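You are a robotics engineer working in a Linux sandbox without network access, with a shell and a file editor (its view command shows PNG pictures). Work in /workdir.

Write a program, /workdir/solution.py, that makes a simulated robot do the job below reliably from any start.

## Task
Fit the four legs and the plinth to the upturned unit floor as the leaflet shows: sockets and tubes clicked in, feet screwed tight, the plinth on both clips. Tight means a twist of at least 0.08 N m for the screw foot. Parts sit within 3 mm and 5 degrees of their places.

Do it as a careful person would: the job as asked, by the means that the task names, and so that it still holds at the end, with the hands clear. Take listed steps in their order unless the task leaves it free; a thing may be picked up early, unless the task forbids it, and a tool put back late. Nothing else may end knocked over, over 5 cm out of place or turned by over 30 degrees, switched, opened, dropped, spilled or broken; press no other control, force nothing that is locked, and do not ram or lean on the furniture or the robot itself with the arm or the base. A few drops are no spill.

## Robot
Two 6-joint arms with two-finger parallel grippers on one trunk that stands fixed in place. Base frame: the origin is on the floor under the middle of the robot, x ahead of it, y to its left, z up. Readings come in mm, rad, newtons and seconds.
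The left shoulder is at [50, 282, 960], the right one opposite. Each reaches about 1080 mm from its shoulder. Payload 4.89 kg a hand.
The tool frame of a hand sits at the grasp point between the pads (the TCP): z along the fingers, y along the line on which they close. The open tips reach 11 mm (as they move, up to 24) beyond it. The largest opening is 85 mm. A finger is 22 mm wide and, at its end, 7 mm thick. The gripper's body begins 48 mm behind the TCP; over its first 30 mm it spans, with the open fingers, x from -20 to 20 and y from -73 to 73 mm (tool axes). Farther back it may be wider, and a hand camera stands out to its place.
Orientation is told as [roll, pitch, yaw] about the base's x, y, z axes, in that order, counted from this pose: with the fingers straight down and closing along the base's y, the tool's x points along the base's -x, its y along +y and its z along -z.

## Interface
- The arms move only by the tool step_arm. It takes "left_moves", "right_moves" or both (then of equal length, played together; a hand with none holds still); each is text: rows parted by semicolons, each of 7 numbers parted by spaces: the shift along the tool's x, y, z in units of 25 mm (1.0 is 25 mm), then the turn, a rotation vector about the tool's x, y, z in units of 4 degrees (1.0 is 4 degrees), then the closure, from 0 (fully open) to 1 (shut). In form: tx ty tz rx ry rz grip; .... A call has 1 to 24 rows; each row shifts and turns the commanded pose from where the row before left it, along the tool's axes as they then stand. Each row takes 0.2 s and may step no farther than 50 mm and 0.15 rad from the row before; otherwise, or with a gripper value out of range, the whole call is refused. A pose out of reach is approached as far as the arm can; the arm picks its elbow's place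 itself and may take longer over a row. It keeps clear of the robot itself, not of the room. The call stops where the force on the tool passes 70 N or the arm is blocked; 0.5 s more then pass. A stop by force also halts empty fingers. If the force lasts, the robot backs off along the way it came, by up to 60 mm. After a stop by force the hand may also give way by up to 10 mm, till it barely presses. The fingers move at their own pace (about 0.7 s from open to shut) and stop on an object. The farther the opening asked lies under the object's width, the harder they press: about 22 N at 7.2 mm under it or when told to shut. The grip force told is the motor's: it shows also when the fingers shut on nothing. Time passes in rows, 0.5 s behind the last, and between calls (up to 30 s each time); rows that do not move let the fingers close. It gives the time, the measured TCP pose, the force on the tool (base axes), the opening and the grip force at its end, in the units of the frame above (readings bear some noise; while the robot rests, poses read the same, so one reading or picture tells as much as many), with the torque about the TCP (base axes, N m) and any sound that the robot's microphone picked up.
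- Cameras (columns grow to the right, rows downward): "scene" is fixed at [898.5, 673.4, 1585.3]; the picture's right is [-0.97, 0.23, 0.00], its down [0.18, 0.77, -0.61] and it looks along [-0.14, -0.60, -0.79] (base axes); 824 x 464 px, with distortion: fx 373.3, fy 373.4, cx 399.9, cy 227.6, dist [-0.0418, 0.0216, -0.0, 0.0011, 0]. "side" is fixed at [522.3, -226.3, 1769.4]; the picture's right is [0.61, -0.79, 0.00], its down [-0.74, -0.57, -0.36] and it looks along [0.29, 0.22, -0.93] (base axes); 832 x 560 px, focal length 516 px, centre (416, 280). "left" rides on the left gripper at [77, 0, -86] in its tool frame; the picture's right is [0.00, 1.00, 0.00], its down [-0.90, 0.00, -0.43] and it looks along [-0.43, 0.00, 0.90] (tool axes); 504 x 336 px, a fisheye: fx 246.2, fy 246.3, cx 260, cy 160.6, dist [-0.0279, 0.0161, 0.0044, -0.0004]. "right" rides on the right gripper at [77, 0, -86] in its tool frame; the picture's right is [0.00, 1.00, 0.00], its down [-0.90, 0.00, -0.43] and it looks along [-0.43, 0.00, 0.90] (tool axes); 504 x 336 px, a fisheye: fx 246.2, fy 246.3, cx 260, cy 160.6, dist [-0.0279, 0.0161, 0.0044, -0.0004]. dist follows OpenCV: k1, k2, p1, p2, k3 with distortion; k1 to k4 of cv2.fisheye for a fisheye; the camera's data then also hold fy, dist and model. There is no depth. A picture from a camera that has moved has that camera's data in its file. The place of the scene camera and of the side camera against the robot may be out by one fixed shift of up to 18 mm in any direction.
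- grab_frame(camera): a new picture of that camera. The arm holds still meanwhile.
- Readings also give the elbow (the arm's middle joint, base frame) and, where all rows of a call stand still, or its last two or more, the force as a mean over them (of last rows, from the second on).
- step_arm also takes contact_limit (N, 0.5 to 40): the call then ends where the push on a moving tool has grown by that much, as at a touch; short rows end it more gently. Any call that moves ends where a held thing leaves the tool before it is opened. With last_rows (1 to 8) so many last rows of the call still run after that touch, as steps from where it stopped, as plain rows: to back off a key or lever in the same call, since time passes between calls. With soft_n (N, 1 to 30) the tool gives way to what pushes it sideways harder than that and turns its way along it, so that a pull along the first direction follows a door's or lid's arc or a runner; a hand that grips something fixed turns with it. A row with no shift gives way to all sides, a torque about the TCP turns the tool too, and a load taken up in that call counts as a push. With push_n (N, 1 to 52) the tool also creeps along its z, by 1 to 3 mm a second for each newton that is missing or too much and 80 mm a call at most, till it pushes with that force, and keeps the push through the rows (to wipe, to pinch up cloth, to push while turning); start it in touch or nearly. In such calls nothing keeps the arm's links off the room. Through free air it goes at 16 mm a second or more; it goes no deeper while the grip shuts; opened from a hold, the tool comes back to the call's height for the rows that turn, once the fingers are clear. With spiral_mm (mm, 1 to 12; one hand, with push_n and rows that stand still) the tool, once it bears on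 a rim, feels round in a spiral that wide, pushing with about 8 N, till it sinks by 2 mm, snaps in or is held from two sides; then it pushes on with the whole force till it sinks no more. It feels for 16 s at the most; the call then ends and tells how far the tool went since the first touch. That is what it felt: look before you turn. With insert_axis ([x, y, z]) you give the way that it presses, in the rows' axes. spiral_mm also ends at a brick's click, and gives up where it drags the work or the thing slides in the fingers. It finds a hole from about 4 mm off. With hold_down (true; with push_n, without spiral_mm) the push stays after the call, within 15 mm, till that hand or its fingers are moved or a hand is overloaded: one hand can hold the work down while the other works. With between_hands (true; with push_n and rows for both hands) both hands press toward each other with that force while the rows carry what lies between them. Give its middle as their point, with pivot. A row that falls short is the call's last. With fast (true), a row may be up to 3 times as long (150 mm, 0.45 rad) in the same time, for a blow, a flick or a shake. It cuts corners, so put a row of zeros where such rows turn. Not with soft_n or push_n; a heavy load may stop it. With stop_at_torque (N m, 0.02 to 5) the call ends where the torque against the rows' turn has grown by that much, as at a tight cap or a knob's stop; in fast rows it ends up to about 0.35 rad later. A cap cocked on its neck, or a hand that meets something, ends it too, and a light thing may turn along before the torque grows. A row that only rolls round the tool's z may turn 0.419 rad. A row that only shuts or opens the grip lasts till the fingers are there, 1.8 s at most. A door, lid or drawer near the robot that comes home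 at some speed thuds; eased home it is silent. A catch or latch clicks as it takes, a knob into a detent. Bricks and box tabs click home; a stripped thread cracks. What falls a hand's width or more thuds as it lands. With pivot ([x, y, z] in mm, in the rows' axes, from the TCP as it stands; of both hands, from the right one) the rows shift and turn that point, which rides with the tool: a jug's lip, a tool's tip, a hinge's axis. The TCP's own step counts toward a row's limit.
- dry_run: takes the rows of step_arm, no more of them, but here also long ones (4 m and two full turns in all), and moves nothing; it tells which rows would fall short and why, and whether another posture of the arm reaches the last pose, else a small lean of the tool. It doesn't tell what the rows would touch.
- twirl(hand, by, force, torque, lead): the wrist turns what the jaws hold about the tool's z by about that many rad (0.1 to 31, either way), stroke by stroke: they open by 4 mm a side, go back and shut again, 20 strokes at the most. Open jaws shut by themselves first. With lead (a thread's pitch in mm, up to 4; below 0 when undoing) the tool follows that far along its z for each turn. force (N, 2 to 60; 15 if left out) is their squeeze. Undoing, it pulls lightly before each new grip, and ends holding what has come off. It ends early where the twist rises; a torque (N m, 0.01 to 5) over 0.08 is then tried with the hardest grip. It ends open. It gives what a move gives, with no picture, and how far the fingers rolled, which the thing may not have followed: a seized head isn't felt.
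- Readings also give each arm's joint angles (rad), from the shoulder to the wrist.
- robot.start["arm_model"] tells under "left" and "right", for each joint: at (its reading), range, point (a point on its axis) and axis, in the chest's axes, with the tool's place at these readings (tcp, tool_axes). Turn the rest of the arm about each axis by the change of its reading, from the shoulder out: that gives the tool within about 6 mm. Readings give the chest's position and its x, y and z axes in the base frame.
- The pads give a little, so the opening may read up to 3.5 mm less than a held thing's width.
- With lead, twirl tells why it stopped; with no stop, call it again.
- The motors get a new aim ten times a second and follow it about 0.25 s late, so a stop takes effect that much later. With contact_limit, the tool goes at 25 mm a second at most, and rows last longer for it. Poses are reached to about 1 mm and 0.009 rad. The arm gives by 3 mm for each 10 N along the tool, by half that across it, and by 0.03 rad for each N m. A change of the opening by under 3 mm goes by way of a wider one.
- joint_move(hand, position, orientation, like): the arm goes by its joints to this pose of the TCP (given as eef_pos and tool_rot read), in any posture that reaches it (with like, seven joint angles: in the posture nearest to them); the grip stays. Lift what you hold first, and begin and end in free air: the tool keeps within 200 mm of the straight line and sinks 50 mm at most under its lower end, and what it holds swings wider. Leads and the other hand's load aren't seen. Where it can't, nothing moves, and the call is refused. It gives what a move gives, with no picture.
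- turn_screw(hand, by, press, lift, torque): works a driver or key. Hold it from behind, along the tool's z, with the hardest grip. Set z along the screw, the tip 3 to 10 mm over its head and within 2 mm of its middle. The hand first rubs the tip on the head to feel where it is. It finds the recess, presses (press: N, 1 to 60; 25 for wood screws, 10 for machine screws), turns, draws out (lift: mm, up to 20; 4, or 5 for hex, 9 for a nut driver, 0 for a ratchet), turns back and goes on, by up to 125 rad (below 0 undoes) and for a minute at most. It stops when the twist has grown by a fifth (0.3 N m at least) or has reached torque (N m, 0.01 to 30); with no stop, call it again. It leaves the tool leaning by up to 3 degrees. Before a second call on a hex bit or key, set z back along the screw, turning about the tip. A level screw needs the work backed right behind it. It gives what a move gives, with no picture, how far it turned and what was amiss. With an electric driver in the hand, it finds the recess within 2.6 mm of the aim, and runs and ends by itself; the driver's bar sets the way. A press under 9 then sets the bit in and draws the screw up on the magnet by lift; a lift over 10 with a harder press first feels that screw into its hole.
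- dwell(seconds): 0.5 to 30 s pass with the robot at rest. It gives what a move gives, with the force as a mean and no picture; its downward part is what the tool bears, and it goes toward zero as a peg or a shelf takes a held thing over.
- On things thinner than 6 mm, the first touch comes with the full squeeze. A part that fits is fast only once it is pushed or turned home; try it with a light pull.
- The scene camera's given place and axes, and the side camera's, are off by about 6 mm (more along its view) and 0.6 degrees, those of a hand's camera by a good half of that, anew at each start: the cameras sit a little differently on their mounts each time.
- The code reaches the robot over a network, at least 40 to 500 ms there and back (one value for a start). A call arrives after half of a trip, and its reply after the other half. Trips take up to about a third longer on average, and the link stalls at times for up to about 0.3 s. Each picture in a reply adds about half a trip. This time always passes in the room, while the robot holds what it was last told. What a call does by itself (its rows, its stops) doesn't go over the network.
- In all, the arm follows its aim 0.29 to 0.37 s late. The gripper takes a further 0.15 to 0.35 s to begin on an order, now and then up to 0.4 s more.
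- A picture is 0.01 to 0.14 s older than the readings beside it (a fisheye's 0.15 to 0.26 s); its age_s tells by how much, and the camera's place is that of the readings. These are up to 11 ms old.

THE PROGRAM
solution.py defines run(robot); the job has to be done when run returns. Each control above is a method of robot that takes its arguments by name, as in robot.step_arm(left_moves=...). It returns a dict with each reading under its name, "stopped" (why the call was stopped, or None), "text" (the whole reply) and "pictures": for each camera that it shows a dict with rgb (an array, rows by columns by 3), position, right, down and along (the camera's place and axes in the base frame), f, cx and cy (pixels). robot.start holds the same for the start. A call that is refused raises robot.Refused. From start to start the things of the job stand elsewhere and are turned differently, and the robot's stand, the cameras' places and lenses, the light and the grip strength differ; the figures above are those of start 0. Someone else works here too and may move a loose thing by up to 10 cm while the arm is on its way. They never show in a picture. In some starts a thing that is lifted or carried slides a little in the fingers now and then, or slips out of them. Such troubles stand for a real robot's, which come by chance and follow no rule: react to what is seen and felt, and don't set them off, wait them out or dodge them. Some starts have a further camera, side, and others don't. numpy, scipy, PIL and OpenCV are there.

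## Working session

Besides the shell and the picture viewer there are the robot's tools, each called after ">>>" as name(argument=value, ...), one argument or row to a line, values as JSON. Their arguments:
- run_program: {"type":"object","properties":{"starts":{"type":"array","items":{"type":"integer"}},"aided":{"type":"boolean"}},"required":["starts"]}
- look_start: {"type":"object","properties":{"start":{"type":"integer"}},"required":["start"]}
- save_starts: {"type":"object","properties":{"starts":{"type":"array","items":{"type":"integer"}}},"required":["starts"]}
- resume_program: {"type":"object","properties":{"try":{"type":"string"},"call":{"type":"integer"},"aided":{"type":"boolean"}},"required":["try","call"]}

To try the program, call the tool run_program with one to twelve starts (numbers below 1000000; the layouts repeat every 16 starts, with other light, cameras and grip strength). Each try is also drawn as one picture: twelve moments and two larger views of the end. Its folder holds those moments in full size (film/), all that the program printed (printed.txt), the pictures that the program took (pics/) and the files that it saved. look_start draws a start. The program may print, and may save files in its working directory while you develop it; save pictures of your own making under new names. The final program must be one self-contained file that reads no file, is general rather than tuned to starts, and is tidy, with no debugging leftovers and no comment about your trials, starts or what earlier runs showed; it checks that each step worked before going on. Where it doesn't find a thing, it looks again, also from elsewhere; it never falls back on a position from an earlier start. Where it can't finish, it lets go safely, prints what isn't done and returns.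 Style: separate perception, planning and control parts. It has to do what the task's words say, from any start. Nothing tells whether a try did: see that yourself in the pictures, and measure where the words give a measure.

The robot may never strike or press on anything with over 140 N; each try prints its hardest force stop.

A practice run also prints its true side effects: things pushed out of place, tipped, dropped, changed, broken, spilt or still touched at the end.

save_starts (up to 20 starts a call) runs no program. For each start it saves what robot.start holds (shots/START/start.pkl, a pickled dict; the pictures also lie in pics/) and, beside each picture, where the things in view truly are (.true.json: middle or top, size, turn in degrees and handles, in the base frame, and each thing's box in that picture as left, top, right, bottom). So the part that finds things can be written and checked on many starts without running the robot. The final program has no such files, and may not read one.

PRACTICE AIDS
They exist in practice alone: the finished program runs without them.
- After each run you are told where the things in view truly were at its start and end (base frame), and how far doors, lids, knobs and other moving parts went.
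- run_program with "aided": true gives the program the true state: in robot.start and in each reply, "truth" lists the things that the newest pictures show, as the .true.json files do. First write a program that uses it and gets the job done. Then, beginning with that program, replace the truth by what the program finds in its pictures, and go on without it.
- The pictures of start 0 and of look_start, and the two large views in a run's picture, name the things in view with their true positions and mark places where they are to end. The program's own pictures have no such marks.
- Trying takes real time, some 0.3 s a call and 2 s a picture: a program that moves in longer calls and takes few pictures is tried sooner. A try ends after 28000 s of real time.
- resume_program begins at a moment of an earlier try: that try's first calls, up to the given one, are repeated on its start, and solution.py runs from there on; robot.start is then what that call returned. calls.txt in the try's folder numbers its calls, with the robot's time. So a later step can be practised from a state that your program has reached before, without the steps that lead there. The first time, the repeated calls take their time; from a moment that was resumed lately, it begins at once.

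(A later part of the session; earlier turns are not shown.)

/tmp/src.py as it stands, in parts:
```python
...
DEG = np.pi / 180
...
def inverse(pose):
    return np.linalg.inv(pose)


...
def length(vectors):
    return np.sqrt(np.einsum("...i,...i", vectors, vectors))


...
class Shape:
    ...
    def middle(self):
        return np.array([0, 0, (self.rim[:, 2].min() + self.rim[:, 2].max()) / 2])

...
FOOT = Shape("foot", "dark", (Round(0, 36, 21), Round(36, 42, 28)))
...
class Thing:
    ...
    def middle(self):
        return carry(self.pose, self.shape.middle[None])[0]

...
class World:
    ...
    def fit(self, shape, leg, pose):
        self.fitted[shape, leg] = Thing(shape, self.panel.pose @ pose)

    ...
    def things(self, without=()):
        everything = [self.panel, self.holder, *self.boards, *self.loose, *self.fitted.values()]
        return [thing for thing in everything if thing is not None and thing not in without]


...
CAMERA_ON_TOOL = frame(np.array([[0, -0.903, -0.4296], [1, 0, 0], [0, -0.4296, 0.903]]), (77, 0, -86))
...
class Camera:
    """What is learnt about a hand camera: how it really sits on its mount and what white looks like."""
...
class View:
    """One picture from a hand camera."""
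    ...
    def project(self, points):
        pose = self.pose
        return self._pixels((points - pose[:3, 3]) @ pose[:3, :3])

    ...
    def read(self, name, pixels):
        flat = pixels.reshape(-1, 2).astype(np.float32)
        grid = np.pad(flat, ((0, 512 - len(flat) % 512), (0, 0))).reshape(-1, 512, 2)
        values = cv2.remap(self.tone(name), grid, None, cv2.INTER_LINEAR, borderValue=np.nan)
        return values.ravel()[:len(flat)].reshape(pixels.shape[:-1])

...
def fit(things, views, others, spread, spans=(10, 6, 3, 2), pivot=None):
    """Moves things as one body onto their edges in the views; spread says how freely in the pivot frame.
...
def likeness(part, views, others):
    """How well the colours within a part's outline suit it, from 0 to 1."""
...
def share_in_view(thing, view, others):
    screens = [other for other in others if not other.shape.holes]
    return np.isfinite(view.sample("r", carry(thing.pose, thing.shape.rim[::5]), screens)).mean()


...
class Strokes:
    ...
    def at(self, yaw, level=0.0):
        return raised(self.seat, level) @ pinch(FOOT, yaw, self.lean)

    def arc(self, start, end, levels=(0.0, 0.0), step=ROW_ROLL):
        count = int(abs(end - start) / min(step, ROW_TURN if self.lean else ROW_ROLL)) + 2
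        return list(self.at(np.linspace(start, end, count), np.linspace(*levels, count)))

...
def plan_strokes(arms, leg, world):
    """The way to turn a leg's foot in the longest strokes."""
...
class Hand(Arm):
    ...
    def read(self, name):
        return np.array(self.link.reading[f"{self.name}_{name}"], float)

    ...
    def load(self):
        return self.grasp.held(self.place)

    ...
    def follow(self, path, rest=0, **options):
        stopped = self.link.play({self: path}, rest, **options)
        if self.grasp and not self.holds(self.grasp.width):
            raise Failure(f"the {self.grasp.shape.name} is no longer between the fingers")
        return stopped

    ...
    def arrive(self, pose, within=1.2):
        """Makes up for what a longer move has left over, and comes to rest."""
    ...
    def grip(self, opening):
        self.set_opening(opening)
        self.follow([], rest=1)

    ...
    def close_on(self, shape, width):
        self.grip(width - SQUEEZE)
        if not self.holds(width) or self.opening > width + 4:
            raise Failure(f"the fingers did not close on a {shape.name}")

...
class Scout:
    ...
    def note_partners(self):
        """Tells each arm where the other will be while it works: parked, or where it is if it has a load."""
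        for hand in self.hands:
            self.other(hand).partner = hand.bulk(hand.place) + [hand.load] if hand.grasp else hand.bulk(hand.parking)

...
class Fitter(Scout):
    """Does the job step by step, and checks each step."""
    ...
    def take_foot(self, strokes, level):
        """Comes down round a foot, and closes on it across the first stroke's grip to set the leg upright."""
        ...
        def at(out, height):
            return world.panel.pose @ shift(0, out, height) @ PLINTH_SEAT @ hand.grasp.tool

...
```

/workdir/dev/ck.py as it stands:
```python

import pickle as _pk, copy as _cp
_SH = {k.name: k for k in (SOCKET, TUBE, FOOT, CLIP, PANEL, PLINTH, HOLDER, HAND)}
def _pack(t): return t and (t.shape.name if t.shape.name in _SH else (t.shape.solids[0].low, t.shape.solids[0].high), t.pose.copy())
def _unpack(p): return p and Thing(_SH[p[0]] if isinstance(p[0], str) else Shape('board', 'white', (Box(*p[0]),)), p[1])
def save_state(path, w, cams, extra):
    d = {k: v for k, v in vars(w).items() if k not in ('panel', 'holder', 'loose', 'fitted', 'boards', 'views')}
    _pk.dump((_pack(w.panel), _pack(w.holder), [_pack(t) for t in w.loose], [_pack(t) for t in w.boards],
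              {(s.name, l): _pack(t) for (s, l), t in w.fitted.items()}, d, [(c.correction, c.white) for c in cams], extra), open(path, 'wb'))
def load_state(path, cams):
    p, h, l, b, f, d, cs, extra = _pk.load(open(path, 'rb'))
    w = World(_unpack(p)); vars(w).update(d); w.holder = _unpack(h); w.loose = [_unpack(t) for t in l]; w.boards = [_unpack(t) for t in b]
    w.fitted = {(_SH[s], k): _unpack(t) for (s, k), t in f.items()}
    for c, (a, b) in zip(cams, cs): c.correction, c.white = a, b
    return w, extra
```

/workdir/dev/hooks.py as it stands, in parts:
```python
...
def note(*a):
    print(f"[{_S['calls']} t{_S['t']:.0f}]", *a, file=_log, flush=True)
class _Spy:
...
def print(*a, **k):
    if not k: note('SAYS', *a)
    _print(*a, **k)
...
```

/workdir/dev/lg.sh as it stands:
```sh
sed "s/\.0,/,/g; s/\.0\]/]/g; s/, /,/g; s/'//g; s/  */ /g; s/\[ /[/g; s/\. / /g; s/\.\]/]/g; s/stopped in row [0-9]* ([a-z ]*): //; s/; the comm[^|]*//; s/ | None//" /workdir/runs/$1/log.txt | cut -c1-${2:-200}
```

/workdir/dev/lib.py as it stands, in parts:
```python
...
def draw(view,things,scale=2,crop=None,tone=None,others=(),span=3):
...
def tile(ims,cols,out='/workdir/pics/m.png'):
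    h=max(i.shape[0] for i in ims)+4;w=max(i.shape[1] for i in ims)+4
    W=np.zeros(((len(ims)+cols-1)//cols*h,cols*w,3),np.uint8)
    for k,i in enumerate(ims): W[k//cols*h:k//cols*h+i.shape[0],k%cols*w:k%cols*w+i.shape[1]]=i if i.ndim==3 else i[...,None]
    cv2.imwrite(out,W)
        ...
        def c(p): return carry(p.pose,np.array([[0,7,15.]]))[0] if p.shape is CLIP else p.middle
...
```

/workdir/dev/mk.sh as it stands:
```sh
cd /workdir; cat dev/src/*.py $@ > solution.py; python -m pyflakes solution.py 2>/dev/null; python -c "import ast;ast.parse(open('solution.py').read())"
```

```bash
cd /workdir; bash dev/lg.sh 015_start14 130 | grep -B4 "SAYS" | grep -v onleg | head -12;  bash dev/lg.sh 015_start14 90 | grep " clip [0-9-]" ; for s in 13 15; do bash dev/lg.sh 015_start$s 130 | grep -B5 "did not click"; done; for s in 0 3 5 8 11 12 13 15; do bash dev/lg.sh 015_start$s 90 | grep " clip [0-9-]" | sed 's/.* clip \([-0-9.]*\) clip.*dyaw/\1\//' | tr '\n' ' '; echo; done
```

```text
[180 t337] see True tube [809 303 781] err[-0.3 -0.1 -0.6] T1/0
[182 t342] SETDOWN tube [700 -180 720]
[185 t347] held tube [701 -180 827] err[-0.3 0.1 2.1] T0/0 -> [0.7 -0.6 1.7] T1/0
[186 t349] ! the force on the tool changed by as much as was asked; the c 
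[186 t349] SAYS Setback: the place for the tube is not free
--
[268 t532] ! None | REACH
[269 t533] ! None | REACH
[270 t534] ! None | REACH
[271 t535] ! None | REACH
[271 t535] SAYS Setback: the left hand falls short
--
[559 t1040] clip 42.2 clip [827 -56 784] err[-0.9 0.4 -0.8] T0/0 dyaw0.7
[580 t1082] clip 41.1 clip [827 -56 784] err[-1 0.3 -0.7] T0/0 dyaw-0.4
[603 t1126] clip 41.8 clip [827 -56 784] err[-1 0.3 -0.7] T0/0 dyaw0.3
[624 t1168] clip 41.8 clip [827 -56 785] err[-0.7 0 -0.3] T0/0 dyaw0.3
[647 t1212] clip 41.5 clip [827 -56 784] err[-0.8 0.5 -0.6] T0/0 dyaw-0.0
[668 t1254] clip 41.3 clip [827 -56 784] err[-0.1 -0.7 -0.7] T0/0 dyaw-0.2
[688 t1294] clip 40.8 clip [827 -56 784] err[-0 0.4 -0.8] T0/0 dyaw-0.7
[709 t1336] clip 40.9 clip [827 -56 784] err[0 0.3 -0.8] T0/0 dyaw-0.6
[732 t1380] clip 30.1 clip [826 -57 785] err[-0.1 -0.5 -0.3] T0/0 dyaw-0.5
[753 t1421] clip 12.7 clip [824 -57 784] err[-0.2 -0.2 -1.2] T0/0 dyaw0.2
[72 t132] see True socket [645 356 748] err[-0.3 0.7 0.8] T1/0
[77 t141] panel True panel [760 101 730] err[-0.4 0.8 -0.7] T0/0 dyaw-0.0
[77 t141] held socket [832 7 782] err[-0.7 0.6 -0 ] T0/1 -> [-1.8 1.7 3.9] T0/1
[79 t150] ! it sank and bears again,or is held from two sides| None 
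[79 t150] press [828.9 6.8 772.4] [0.9 0 0.4] 45.8
[80 t152] SAYS Setback: the socket did not click in
[176 t346] see True tube [911 196 782] err[1.5 -0.1 -0.4] T1/0
[180 t353] see True tube [911 196 782] err[1.5 -0 -0.3] T1/0
[186 t366] panel True panel [759 0 730] err[-0.6 0.3 -1.1] T0/0 dyaw-0.1
[186 t366] held tube [831 -95 853] err[0.2 0.1 -1.6] T0/1 -> [1.3 -0.5 -1.6] T1/1
[188 t386] press [832.2 -94.1 863.9] [0.2 1.3 7.6] 36.6
[189 t387] SAYS Setback: the tube did not click in
85.5/0.4 10.9/0.7 0.1/-0.1 257.0/0.8 11.6/0.4 0.6/0.5 
16.2/0.2 0.1/-0.8 23.9/1.0 10.0/1.0 1.1/0.1 
[312 t563] onleg clip 0 (np.float64(0.68),clip [836 101 784] err[-0 0.3 -0.7] T0/0 dyaw2.7 [312 t563] onleg clip 1 (np.float64(0.7),clip [837 -89 785] err[-0.3 0.6 -0.4] T0/0 dyaw1. 338.1/0.0 16.8/1.7 1.2/1.1 219.0/-1.1 13.4/-0.7 1.0/-0.1 
[400 t727] onleg clip 0 (np.float64(0.7),clip [874 74 784] err[0.4 1.3 -0.8] T0/0 dyaw-0.9 144.1/-1.7 12.0/0.2 1.0/0.2 12.9/-0.9 3.8/0.1 1.2/0.4 
72.7/-0.0 71.4/-1.4 71.4/-1.3 71.6/-1.2 71.0/-1.8 31.2/1.4 15.3/0.6 1.7/1.0 45.0/0.3 44.4/-0.3 45.3/0.5 45.3/0.6 45.0/0.2 44.7/-0.0 45.1/0.4 39.4/0.6 12.6/0.9 0.2/0.4 
20.8/0.2 12.8/0.2 0.6/0.0 38.2/0.6 37.6/0.0 38.0/1.4 37.9/1.3 37.8/1.2 37.7/1.1 37.6/1.0 34.9/0.3 11.2/0.6 2.2/0.6 
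43.3/0.3 43.5/0.4 42.5/-0.5 42.9/-0.2 42.8/-0.2 39.9/0.9 14.6/0.5 0.3/0.2 117.4/-1.6 11.4/-0.6 3.3/1.2 0.9/0.9 
336.1/0.1 14.7/0.6 1.2/1.1 135.9/-1.2 11.3/0.2 0.4/-0.7 
```

```bash
cd /workdir; ls runs/015_start8/ck*.pkl | sed 's/.*ck//' | sort -n | tr '\n' ' '; cat > dev/x3.py <<'E'

RESUME='/workdir/runs/015_start8/ck318.pkl'
def run(robot):
  try:
    robot=_Spy(robot); f=Fitter(robot); f.note_partners(); w=f.world; leg=1
    st=plan_strokes(f.hands,leg,w); h=st.hand; level=11.
    f.take_foot(st,level)
    def M(rows): h.follow([],rest=rows); return round(float(h.read('moment')[2]),3)
    def D(s): f.link.reading=robot.dwell(seconds=s); return round(float(h.read('moment')[2]),3)
    note('open1',[M(1) for _ in range(8)]); note('open10',[M(10) for _ in range(8)]); note(f.link.reading['text']); note('dwell',[D(2) for _ in range(6)]); note(f.link.reading['text'])
    total=0
    for k in range(6):
        h.follow(st.arc(st.yaw,st.first,(level,level))); h.arrive(st.at(st.first,level),.8); base=M(10)
        h.close_on(FOOT,56); note('grip',k,'open',base,'closed',M(10),M(10),h.read('wrist_force'))
        for j in range(3):
            a=st.yaw; l2=max(level-1,-1)
            h.follow(st.arc(a,a-88*DEG,(level,l2),.2)); m0=float(h.read('moment')[2]); level=l2; total+=(a-st.yaw)/DEG
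            note('  turned',round(total),m0,[M(1) for _ in range(3)],M(10),M(10),h.read('wrist_force'))
        h.grip(72)
    for lim in (.085,.06,.07,.1,.12,.15):
      out=[]
      for k in range(3):
        h.follow(st.arc(st.yaw,st.first,(level,level))); h.arrive(st.at(st.first,level),.8); h.close_on(FOOT,56); h.follow([],rest=5)
        s=h.follow(st.arc(st.first,st.first-60*DEG,(level,level),.06),stop_at_torque=lim); out.append((round((st.first-st.yaw)/DEG),s,float(h.read('moment')[2]))); h.grip(72)
      note('limit',lim,out)
    for tq in (.08,.1,.15):
        h.follow(st.arc(st.yaw,st.first-90*DEG,(level,level))); h.arrive(st.at(st.first-90*DEG,level),.8)
        r=f.link.reading=robot.twirl(hand=h.name,by=3,force=20,torque=tq,lead=4); note('twirl',tq,r['text'][:420])
  except Exception: note(_tb.format_exc())
E
bash dev/mk.sh dev/ck.py dev/hooks.py dev/x3.py; sed -n 318,319p runs/015_start8/calls.txt
```

```text
37.pkl 60.pkl 84.pkl 108.pkl 130.pkl 162.pkl 187.pkl 212.pkl 233.pkl 256.pkl 278.pkl 298.pkl 318.pkl 415.pkl 473.pkl 498.pkl 520.pkl 527.pkl 551.pkl 574.pkl 644.pkl 668.pkl 689.pkl 695.pkl 719.pkl 779.pkl 800.pkl 855.pkl 883.pkl 318 558.9 s grab_frame
319 561.9 s step_arm
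```

>>> resume_program(
  try="015_start8",
  call=318,
  aided=true,
)

```text
start 8: the program ran to its end; ended at 1156 s after 316 calls; force stops 0; side effects: none; picture: runs/016_start8/film.png
truly, at the start (base frame, mm): unit floor panel middle [818.0, -28.0, 731.0], turned -84.0 degrees; plinth clip middle [911.0, -281.0, 735.0], turned -129.0 degrees; plinth clip middle [927.0, -365.0, 735.0], turned -82.0 degrees; sage plinth middle [810.0, -451.0, 796.0], turned -180.0 degrees; leg socket middle [655.0, 363.0, 741.0], turned -78.0 degrees; leg socket middle [695.0, 205.0, 747.0], turned -90.0 degrees; leg socket middle [785.0, 390.0, 741.0], turned 117.0 degrees; leg socket middle [1031.0, 164.0, 741.0], turned -149.0 degrees; leg tube middle [613.0, -11.0, 782.0], turned -102.0 degrees; leg tube middle [868.0, 179.0, 782.0], turned 23.0 degrees; leg tube middle [887.0, 310.0, 782.0], turned 171.0 degrees; leg tube middle [1085.0, 256.0, 782.0], turned -70.0 degrees; screw foot middle [799.0, -263.0, 741.0], turned 92.0 degrees; screw foot middle [719.0, -317.0, 741.0], turned 12.0 degrees; screw foot middle [616.0, -253.0, 741.0], turned -118.0 degrees; screw foot middle [820.0, -343.0, 741.0], turned -99.0 degrees
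truly, at the end (base frame, mm): unit floor panel middle [796.0, -25.0, 731.0], turned -91.0 degrees; plinth clip middle [874.0, 73.0, 785.0], turned -48.0 degrees; plinth clip middle [871.0, -116.0, 785.0], turned -38.0 degrees; sage plinth middle [810.0, -451.0, 796.0], turned -180.0 degrees; leg socket middle [869.0, 69.0, 749.0], turned -107.0 degrees; leg socket middle [866.0, -121.0, 749.0], turned -115.0 degrees; leg socket middle [723.0, -119.0, 749.0], turned 78.0 degrees; leg socket middle [725.0, 71.0, 749.0], turned -153.0 degrees; leg tube middle [866.0, -121.0, 808.0], turned -112.0 degrees; leg tube middle [723.0, -119.0, 808.0], turned -3.0 degrees; leg tube middle [869.0, 69.0, 808.0], turned 153.0 degrees; leg tube middle [725.0, 71.0, 808.0], turned -80.0 degrees; screw foot middle [799.0, -263.0, 741.0], turned 92.0 degrees; screw foot middle [719.0, -317.0, 741.0], turned 12.0 degrees; screw foot middle [866.0, -120.0, 869.0], turned -104.0 degrees; screw foot middle [820.0, -343.0, 741.0], turned -99.0 degrees
```

```bash
cd /workdir; d=$(ls runs | tail -1); bash dev/lg.sh $d 420 | grep -v "  !\| ! " | sed 's/^\[[0-9]* t[0-9]*\]//' | grep -v "joint\|elbow\|chest\|_pos\|_rot\|left_"
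```

```text
 open1 [0.02,0,-0.01,0.01,-0.06,-0.02,0,-0.01]
 open10 [0.02,0.02,-0.01,-0.02,0,0,0.02,0.01]
 t: 603.0
right_wrist_force: [0.4,-0.8,1]
right_mean force: [0.02,0.02,0.01]
right_moment: [0,-0.02,0.01]
right_width: 72.8
right_grip_force: 0.0
 dwell [0.03,0.01,0,-0.03,-0.05,-0.01]
 t: 618.6
right_wrist_force: [-0.8,0.4,-0.1]
right_mean force: [-0.07,0,-0.03]
right_moment: [0,0,-0.01]
right_width: 72.8
right_grip_force: 0.1
 grip 0 open 0.02 closed 0.02 -0.02 [0.2 -0.5 1.5]
 turned 88 0.04 [0.03,0.01,-0.04] -0.02 -0.01 [2.1 0.2 -0.1]
 turned 176 0.02 [0,0.02,0.03] 0.0 0.01 [1.1 -2.7 1.8]
 turned 264 0.04 [0,-0.01,-0.02] -0.04 0.03 [-0.3 1 0.4]
 grip 1 open 0.01 closed 0.0 0.03 [0.7 0 1.3]
 turned 352 0.01 [0.01,0.04,0.02] 0.02 -0.02 [0.2 -0.5 1.6]
 turned 440 0.02 [-0.02,0,-0.02] 0.01 0.04 [-1.5 -1.7 2.3]
 turned 528 0.05 [0.03,0.01,0.02] 0.0 -0.02 [-0.5 0.7 3.8]
 grip 2 open -0.04 closed 0.0 0.01 [0.2 -0.2 0.6]
 turned 616 0.03 [0.04,-0.03,-0.04] -0.03 0.02 [2.5 -0.9 0.4]
 turned 704 0.03 [0.01,0,0.01] 0.01 0.0 [0 -1.4 3.9]
 turned 792 0.02 [0,0.05,0.01] -0.02 0.0 [-0.8 -2.2 5.2]
 grip 3 open 0.0 closed -0.02 0.0 [-0.9 -0.6 1.2]
 turned 880 0.03 [-0.02,-0.04,-0.03] -0.03 -0.03 [2 -0.6 -0.7]
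 turned 968 0.04 [0.02,0.02,0] 0.0 -0.03 [-0.6 -0.9 0.7]
 turned 1056 0.02 [0.05,0.01,0.02] 0.04 0.04 [-2.4 0 -0.8]
 grip 4 open -0.02 closed 0.02 0.02 [0.2 -0.1 0.8]
 turned 1144 0.14 [0.09,0.04,0.08] 0.07 0.03 [0.7 0.2 2.8]
 turned 1231 0.15 [0.1,0.08,0.11] 0.05 0.07 [0 -1.2 2.8]
 turned 1319 0.16 [0.12,0.1,0.08] 0.07 0.06 [-0.4 -0.3 5 ]
 grip 5 open 0.02 closed -0.03 -0.03 [0.6 0.1 1.8]
 turned 1407 0.13 [0.1,0.07,0.09] 0.1 0.07 [-0.7 0.3 4.1]
 turned 1495 0.13 [0.13,0.09,0.07] 0.11 0.06 [0.3 -0.6 4.5]
 turned 1582 0.14 [0.14,0.13,0.08] 0.06 0.07 [0.3 -0.9 5.3]
 limit 0.085 [(60,False,0.11),(0,True,-0.1),(8,True,-0.15)]
 limit 0.06 [(1,True,-0.11),(60,False,0.12),(60,False,0.13)]
 limit 0.07 [(59,False,0.14),(0,True,-0.06),(1,True,-0.12)]
 limit 0.1 [(0,True,-0.14),(0,True,-0.11),(0,True,-0.13)]
 limit 0.12 [(60,False,0.1),(5,True,-0.09),(3,True,-0.1)]
 limit 0.15 [(11,True,-0.16),(6,True,-0.09),(60,False,0.12)]
 twirl 0.08 t: 1127.4
right_wris
 twirl 0.1 t: 1142.8
right_wrist_for
 twirl 0.15 t: 1156.1
right_wrist_f
```

```bash
cd /workdir; cat >> dev/lib.py <<'E'
def at_call(d,n,opening=85):
    """world of the last checkpoint before call n, and a getter for views by call number"""
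    cks=sorted(int(f.split('ck')[-1][:-4]) for f in glob.glob(f'/workdir/runs/{d}/ck*.pkl'))
    cams={'left':Camera(),'right':Camera()}
    w,extra=load_state(f'/workdir/runs/{d}/ck{max(c for c in cks if c<n)}.pkl',list(cams.values()))
    calls=[int(l.split()[0]) for l in open(f'/workdir/runs/{d}/calls.txt') if 'grab_frame' in l]
    files=sorted([f for f in glob.glob(f'/workdir/runs/{d}/pics/*.png') if int(os.path.basename(f).split('_')[0])>0],key=lambda f:int(os.path.basename(f).split('_')[0]))
    F=dict(zip(calls[len(calls)-len(files):],files))
    def get(k,opening=opening):
        f=F[k]; p=json.load(open(f[:-4]+'.json')); p['rgb']=cv2.imread(f)[...,::-1].copy()
        v=View(p,cams[os.path.basename(f)[:-4].split('_')[1]],opening); v.tool=v.nominal@inverse(CAMERA_ON_TOOL); return v
    get.calls=sorted(F)
    return w,get
E
cat > /tmp/a.py <<'E'
exec(open('/workdir/dev/lib.py').read())
ims=[]
for s,n,op,xy in ((2,188,53,(629,181)),(11,132,53,(883,187)),(11,207,53,(883,187)),(5,64,62,(726,406)),(5,295,72,(602,-201)),(15,87,62,(583,290))):
    w,get=at_call(f'015_start{s}',n); v=get(n,op); p=min(w.loose,key=lambda p:length(p.middle[:2]-xy)); o=w.things([p])
    m,a=fit([p],[v],o,(6,6,0,0,0,.2),(7,4,3,2)); now=Thing(p.shape,m@p.pose)
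    print(s,n,p.shape.name,'share',round(share_in_view(p,v,o),2),'agree',round(a,2),'like',round(likeness(now,[v],o),2),round(likeness(p,[v],o),2),now.middle-p.middle)
    u=v.project(p.middle); c=(np.clip(u[0]-75,0,354),np.clip(u[1]-75,0,186)); c=(*c,c[0]+150,c[1]+150)
    ims+=[draw(v,[p],2,c,others=o),draw(v,[],2,c,'dark')]
tile(ims,4)
E
python /tmp/a.py
```

```text
2 188 tube share 1.0 agree 0.29 like 0.97 0.99 [-1.6  2.9  0. ]
11 132 tube share 1.0 agree 0.32 like 0.88 0.84 [ 2.8 -0.5  0. ]
11 207 tube share 1.0 agree 0.37 like 0.92 0.91 [ 0.7 -0.   0. ]
5 64 socket share 1.0 agree 0.39 like 1.0 1.0 [-0.6  2.5  0. ]
5 295 foot share 1.0 agree 0.4 like 1.0 1.0 [1.2 0.5 0. ]
15 87 socket share 1.0 agree 0.4 like 1.0 1.0 [ 6.9 -0.8  0. ]
```

View /workdir/pics/m.png

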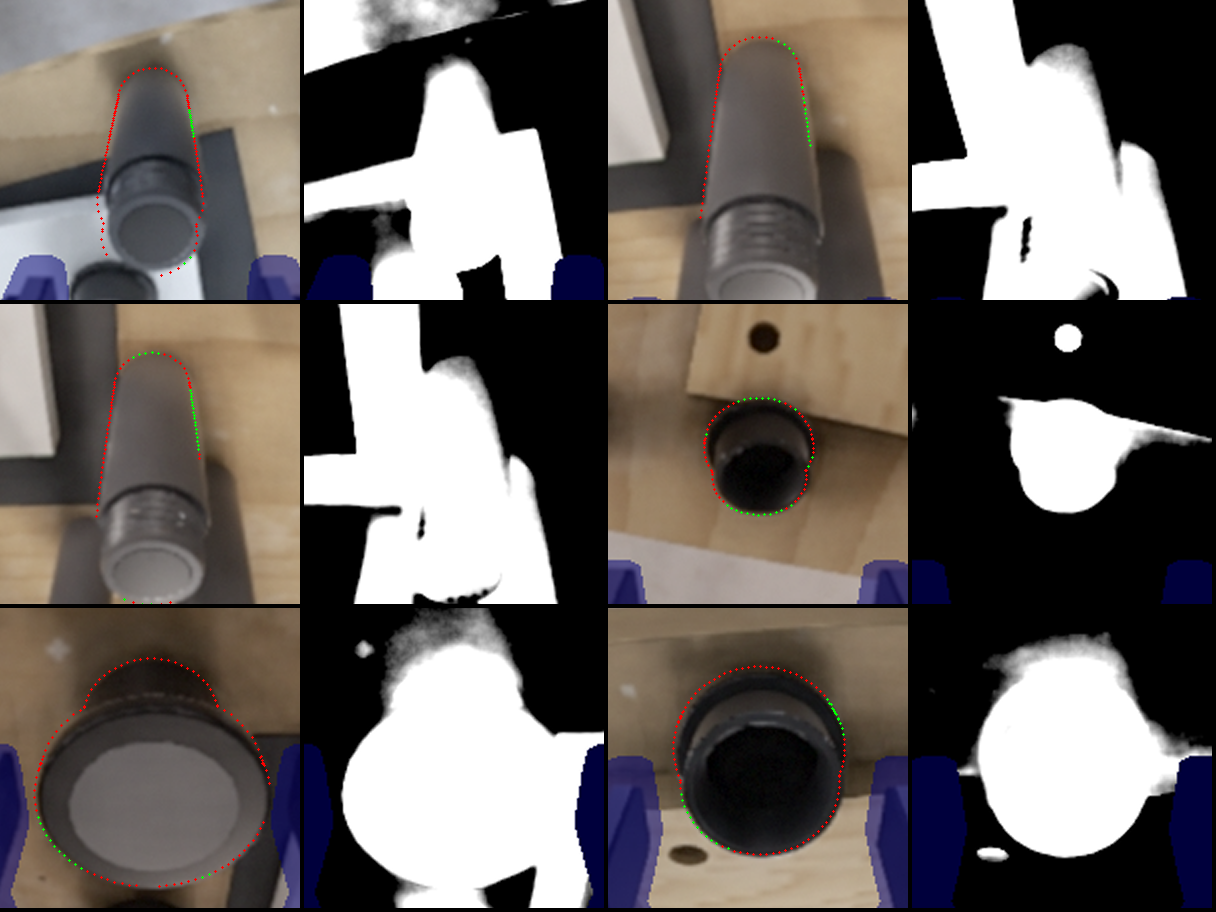

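```bash
cd /workdir; ls; ls dev dev/src; wc -l dev/src/*.py; cat dev/mk.sh
```

```text
dev
pics
runs
shots
solution.py
start0
sum.py
dev:
base0.py
cam.py
ck.py
collect.py
e1.py
e2.py
e3.py
e4.py
e5.py
e5s.py
e6.py
e6lib.py
e7.py
hooks.py
lg.sh
lib.py
map.py
mk.sh
mock.py
mont.py
pr.sh
pxstat.py
s7.pkl
shadow.py
src
sub.py
t0.py
t1.py
t2.py
t3.py
t4.py
world0.pkl
world1.pkl
world10.pkl
world13.pkl
world14.pkl
world2.pkl
world3.pkl
world4.pkl
world6.pkl
world7.pkl
world8.pkl
world9.pkl
x1.py
x2.py
x3.py

dev/src:
00_head.py
10_things.py
20_arm.py
30_see.py
40_plan.py
50_control.py
60_job.py
    91 dev/src/00_head.py
   216 dev/src/10_things.py
   110 dev/src/20_arm.py
   657 dev/src/30_see.py
   464 dev/src/40_plan.py
   120 dev/src/50_control.py
   570 dev/src/60_job.py
  2228 total
cd /workdir; cat dev/src/*.py $@ > solution.py; python -m pyflakes solution.py 2>/dev/null; python -c "import ast;ast.parse(open('solution.py').read())"
```

```bash
cd /workdir; cat dev/src/00_head.py dev/src/10_things.py
```

```text
"""Fit four legs and a plinth to an upturned unit floor with a two-armed robot.

The file has five parts: the things of the job, the arms, perception, planning and control.
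Lengths are in mm, angles in rad, forces in N. A pose is a 4 x 4 matrix in the base frame.
"""
import copy
import itertools
from dataclasses import dataclass, field
from functools import cache, cached_property, partial

import cv2
import numpy as np
from scipy import ndimage
from scipy.spatial import ConvexHull, cKDTree
from scipy.spatial.transform import Rotation

DEG = np.pi / 180
X, Y, Z = np.eye(3)


class Failure(Exception):
    """A step did not work out; the message says which."""


def frame(axes=np.eye(3), origin=(0, 0, 0)):
    """Pose, or stack of poses, from rotation matrices and positions."""
    axes, origin = np.asarray(axes, float), np.asarray(origin, float)
    pose = np.zeros(np.broadcast_shapes(axes.shape[:-2], origin.shape[:-1]) + (4, 4))
    pose[..., :3, :3], pose[..., :3, 3], pose[..., 3, 3] = axes, origin, 1
    return pose


def shift(*offset):
    return frame(origin=np.stack(np.broadcast_arrays(*offset), -1))


def raised(pose, height):
    return shift(0, 0, height) @ pose


def turn(axis, angle):
    vector = np.asarray(angle, float)[..., None] * axis
    return frame(Rotation.from_rotvec(vector.reshape(-1, 3)).as_matrix().reshape(vector.shape + (3,)))


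def inverse(pose):
    return np.linalg.inv(pose)


def carry(pose, points):
    """Points (n x 3) of a frame, or of a stack of frames, told in the parent frame."""
    return points @ np.swapaxes(pose[..., :3, :3], -1, -2) + pose[..., None, :3, 3]


def length(vectors):
    return np.sqrt(np.einsum("...i,...i", vectors, vectors))


def unit(vectors):
    return vectors / (length(vectors)[..., None] + 1e-12)


def wrap(angle):
    return (angle + np.pi) % (2 * np.pi) - np.pi


def heading(pose):
    """How far a level pose is turned about the vertical."""
    return np.arctan2(pose[..., 1, 0], pose[..., 0, 0])


def slant(pose):
    """Angle between a pose's z axis and the vertical."""
    return np.arccos(np.clip(pose[..., 2, 2], -1, 1))


def apart(first, second):
    return float(np.linalg.norm(first[:3, 3] - second[:3, 3]))


def rotation_between(first, second):
    """Rotation vector from one pose to another, in the axes of the first."""
    return Rotation.from_matrix(first[:3, :3].T @ second[:3, :3]).as_rotvec()


def ramp(value, zero, one):
    return np.clip((value - zero) / (one - zero), 0, 1)


def lattice(*axes):
    return np.stack(np.meshgrid(*axes, indexing="ij"), -1)


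# ======================================================================================
# The things of the job
# ======================================================================================

@dataclass(frozen=True)
class Round:
    """A cylinder about the z axis, hollow if it has a bore."""
    low: float
    high: float
    radius: float
    bore: float = 0.0

    def distance(self, points):
        radial = np.hypot(points[..., 0], points[..., 1])
        side = np.maximum(radial - self.radius, self.bore - radial if self.bore else -np.inf)
        end = np.maximum(self.low - points[..., 2], points[..., 2] - self.high)
        return np.hypot(np.maximum(side, 0), np.maximum(end, 0)) + np.minimum(np.maximum(side, end), 0)

    def entry(self, eye, rays):
        """Where eye + t * ray first meets the solid; infinite for a miss."""
        ends = np.array([[self.low - eye[2]], [self.high - eye[2]]]) / (rays[:, 2] + 1e-9)
        square = rays[:, 0] ** 2 + rays[:, 1] ** 2 + 1e-9
        middle = -(rays[:, :2] @ eye[:2]) / square
        miss = eye[:2] @ eye[:2] - middle ** 2 * square
        half = np.sqrt(np.maximum(self.radius ** 2 - miss, 0) / square)
        first, last = np.maximum(ends.min(0), middle - half), np.minimum(ends.max(0), middle + half)
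        hollow = miss + square * ((ends - middle) ** 2).max(0) < self.bore ** 2
        return np.where((first < last) & (last > 0) & ~hollow, first, np.inf)

    def edges(self, eye, step):
        """Points and tangents of every line that can be part of the outline."""
        lines = [circle(radius, level, step) for radius in (self.radius, self.bore) if radius
                 for level in (self.low, self.high)]
        reach = np.hypot(eye[0], eye[1])
        if reach > self.radius:
            for side in (-1, 1):
                angle = np.arctan2(eye[1], eye[0]) + side * np.arccos(self.radius / reach)
                foot = self.radius * np.array([np.cos(angle), np.sin(angle), 0])
                lines.append(segment(foot + self.low * Z, foot + self.high * Z, step))
        return lines


@dataclass(frozen=True)
class Box:
    low: tuple
    high: tuple

    def distance(self, points):
        beyond = np.maximum(self.low - points, points - self.high)
        return np.linalg.norm(np.maximum(beyond, 0), axis=-1) + np.minimum(beyond.max(-1), 0)

    def entry(self, eye, rays):
        ends = (np.array([self.low, self.high]) - eye)[:, None] / (rays + 1e-9)
        first, last = ends.min(0).max(-1), ends.max(0).min(-1)
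        return np.where((first < last) & (last > 0), first, np.inf)

    def edges(self, eye, step):
        return [box_edges(self, step)]


@cache
def box_edges(box, step):
    corners = np.array(list(itertools.product(*zip(box.low, box.high))), float)
    lines = [segment(a, b, step) for a, b in itertools.combinations(corners, 2) if np.sum(a != b) == 1]
    return tuple(np.vstack(column) for column in zip(*lines))


@cache
def circle(radius, level, step):
    angle = np.linspace(0, 2 * np.pi, max(12, int(2 * np.pi * radius / step)), endpoint=False)
    cos, sin = np.cos(angle), np.sin(angle)
    return np.stack([radius * cos, radius * sin, level + 0 * cos], -1), np.stack([-sin, cos, 0 * cos], -1)


def segment(start, end, step):
    count = max(1, int(np.linalg.norm(end - start) / step))
    share = (np.arange(count)[:, None] + 0.5) / count
    return start + share * (end - start), np.tile(unit(end - start), (count, 1))


@dataclass(frozen=True, eq=False)
class Shape:
    """A kind of thing. Its z axis points up once it is fitted, and tone names its colour."""
    name: str
    tone: str
    solids: tuple
    holes: tuple = ()
    marks: tuple = ()           # flat shapes of another tone on its faces

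    def distance(self, points):
        return np.min([solid.distance(points) for solid in self.solids], axis=0)

    def entry(self, eye, rays):
        return np.min([solid.entry(eye, rays) for solid in self.solids], axis=0)

    @cached_property
    def rim(self):
        """Points along all edges."""
        return np.vstack([points for solid in self.solids for points, _ in solid.edges(np.zeros(3), 5)])

    @cached_property
    def middle(self):
        return np.array([0, 0, (self.rim[:, 2].min() + self.rim[:, 2].max()) / 2])

    @cached_property
    def size(self):
        return float(np.linalg.norm(self.rim - self.middle, axis=1).max())


HOLE_RADIUS = 7.5
PANEL_THICKNESS = 19.5          # with the mat under it
LABEL_MIDDLE, LABEL_AREA = 81.0, 110 * 40.0
POCKET_LEVEL = 36.0

MOUTH = Shape("mouth", "deep", (Round(41.9, 42, 19),))
SOCKET = Shape("socket", "dark", (Round(0, 12, 7), Round(12, 16, 29), Round(16, 42, 23)), marks=(MOUTH,))
TUBE = Shape("tube", "dark", (Round(0, 104, 18.5), Round(104, 125, 15)))
FOOT = Shape("foot", "dark", (Round(0, 36, 21), Round(36, 42, 28)))
CLIP = Shape("clip", "orange", (Round(0, 14, 23, 19), Box((-7.5, 22, 0.5), (7.5, 35, 8)),
                                Box((-10.3, 34.3, 2), (10.3, 36.7, 24)), Box((-6.5, 34.3, 23), (6.5, 36.7, 30))))
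PANEL = Shape("panel", "white", (Box((-150, -135, -18), (150, 135, 0)),),
              holes=((-95, 72), (95, 72), (-95, -72), (95, -72)))
PLINTH = Shape("plinth", "green", (Box((-150, -8, 0), (150, 8, 140)),))
HOLDER = Shape("holder", "white", (Box((-75, -75, -18), (75, 75, 0)),),
               holes=((-45, 45), (45, 45), (-45, -45), (45, -45)))

STOCK = {SOCKET: 4, TUBE: 4, CLIP: 2, FOOT: 4, PLINTH: 1}
SEAT_LEVEL = {SOCKET: -12.0, TUBE: 5.0, CLIP: 30.0, FOOT: 109.0}     # over the panel's top
FRONT_LEGS = (0, 1)             # the holes on the label's side
PLACES = [(shape, leg) for shape in SEAT_LEVEL for leg in (FRONT_LEGS if shape is CLIP else range(4))]
ENTRY = {SOCKET: 12.0, TUBE: 25.0, CLIP: 100.0, FOOT: 21.0}          # over its seat, a part first meets the leg
THREAD, PITCH = 11.0, 4.0       # how far a foot screws down, and by how much in a turn
PLINTH_SEAT = shift(0, 117, 0)


@dataclass(eq=False)
class Thing:
    shape: Shape
    pose: np.ndarray
    views: list = field(default_factory=list)       # pictures that show it where it now is
    merit: float = 1.0                              # how well it suits them

    @property
    def middle(self):
        return carry(self.pose, self.shape.middle[None])[0]

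    @property
    def top(self):
        return carry(self.pose, self.shape.rim)[:, 2].max()

    def distance(self, points):
        return self.shape.distance((points - self.pose[:3, 3]) @ self.pose[:3, :3])

    def entry(self, eye, rays):
        return self.shape.entry((eye - self.pose[:3, 3]) @ self.pose[:3, :3], rays @ self.pose[:3, :3])


def inside(border, points):
    """How far points lie inside a convex border, given as lines (a, b, c)."""
    return -(points[..., :2] @ border[:, :2].T + border[:, 2]).max(-1)


class World:
    """What is known of the bench: the panel, what is fitted to it and what lies around."""

    def __init__(self, panel):
        self.panel = panel
        self.first_place = panel.pose.copy()
        self.table = panel.pose[2, 3] - PANEL_THICKNESS
        self.loose = []             # parts still to be fitted
        self.fitted = {}            # (shape, leg) -> part; the plinth's leg is None
        self.holder = None
        self.boards = []
        self.table_outline = None
        self.work_area = None       # the outline round the parts as they were laid out
        self.failed = []            # tool poses at which something went wrong

    def seat(self, shape, leg):
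        """Where a part belongs, in the panel's frame."""
        return PLINTH_SEAT if shape is PLINTH else shift(*PANEL.holes[leg], SEAT_LEVEL[shape])

    def fit(self, shape, leg, pose):
        self.fitted[shape, leg] = Thing(shape, self.panel.pose @ pose)

    def leg_under(self, part):
        """The leg on which an upright part stands, or None."""
        offsets = length(carry(inverse(self.panel.pose), part.middle[None])[:, :2] - PANEL.holes)
        return int(offsets.argmin()) if offsets.min() < 6 and slant(part.pose) < 10 * DEG else None

    def finished(self, panel_pose):
        """The bench as it will be with all legs on and the panel at this pose."""
        world = copy.copy(self)
        world.panel, world.loose, world.fitted = Thing(PANEL, panel_pose), self.stock(PLINTH), {}
        for shape, leg in PLACES:
            world.fit(shape, leg, world.seat(shape, leg))
        return world

    def stock(self, shape):
        return [part for part in self.loose if part.shape is shape]

    def seated(self, shape, leg):
        """Where a part belongs, in the base frame."""
        return self.panel.pose @ self.seat(shape, leg)

    def leg(self, leg):
        return [part for (_, where), part in self.fitted.items() if where == leg]

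    def move_panel(self, moved):
        for thing in (self.panel, *self.fitted.values()):
            thing.pose = moved @ thing.pose

    def things(self, without=()):
        everything = [self.panel, self.holder, *self.boards, *self.loose, *self.fitted.values()]
        return [thing for thing in everything if thing is not None and thing not in without]
```

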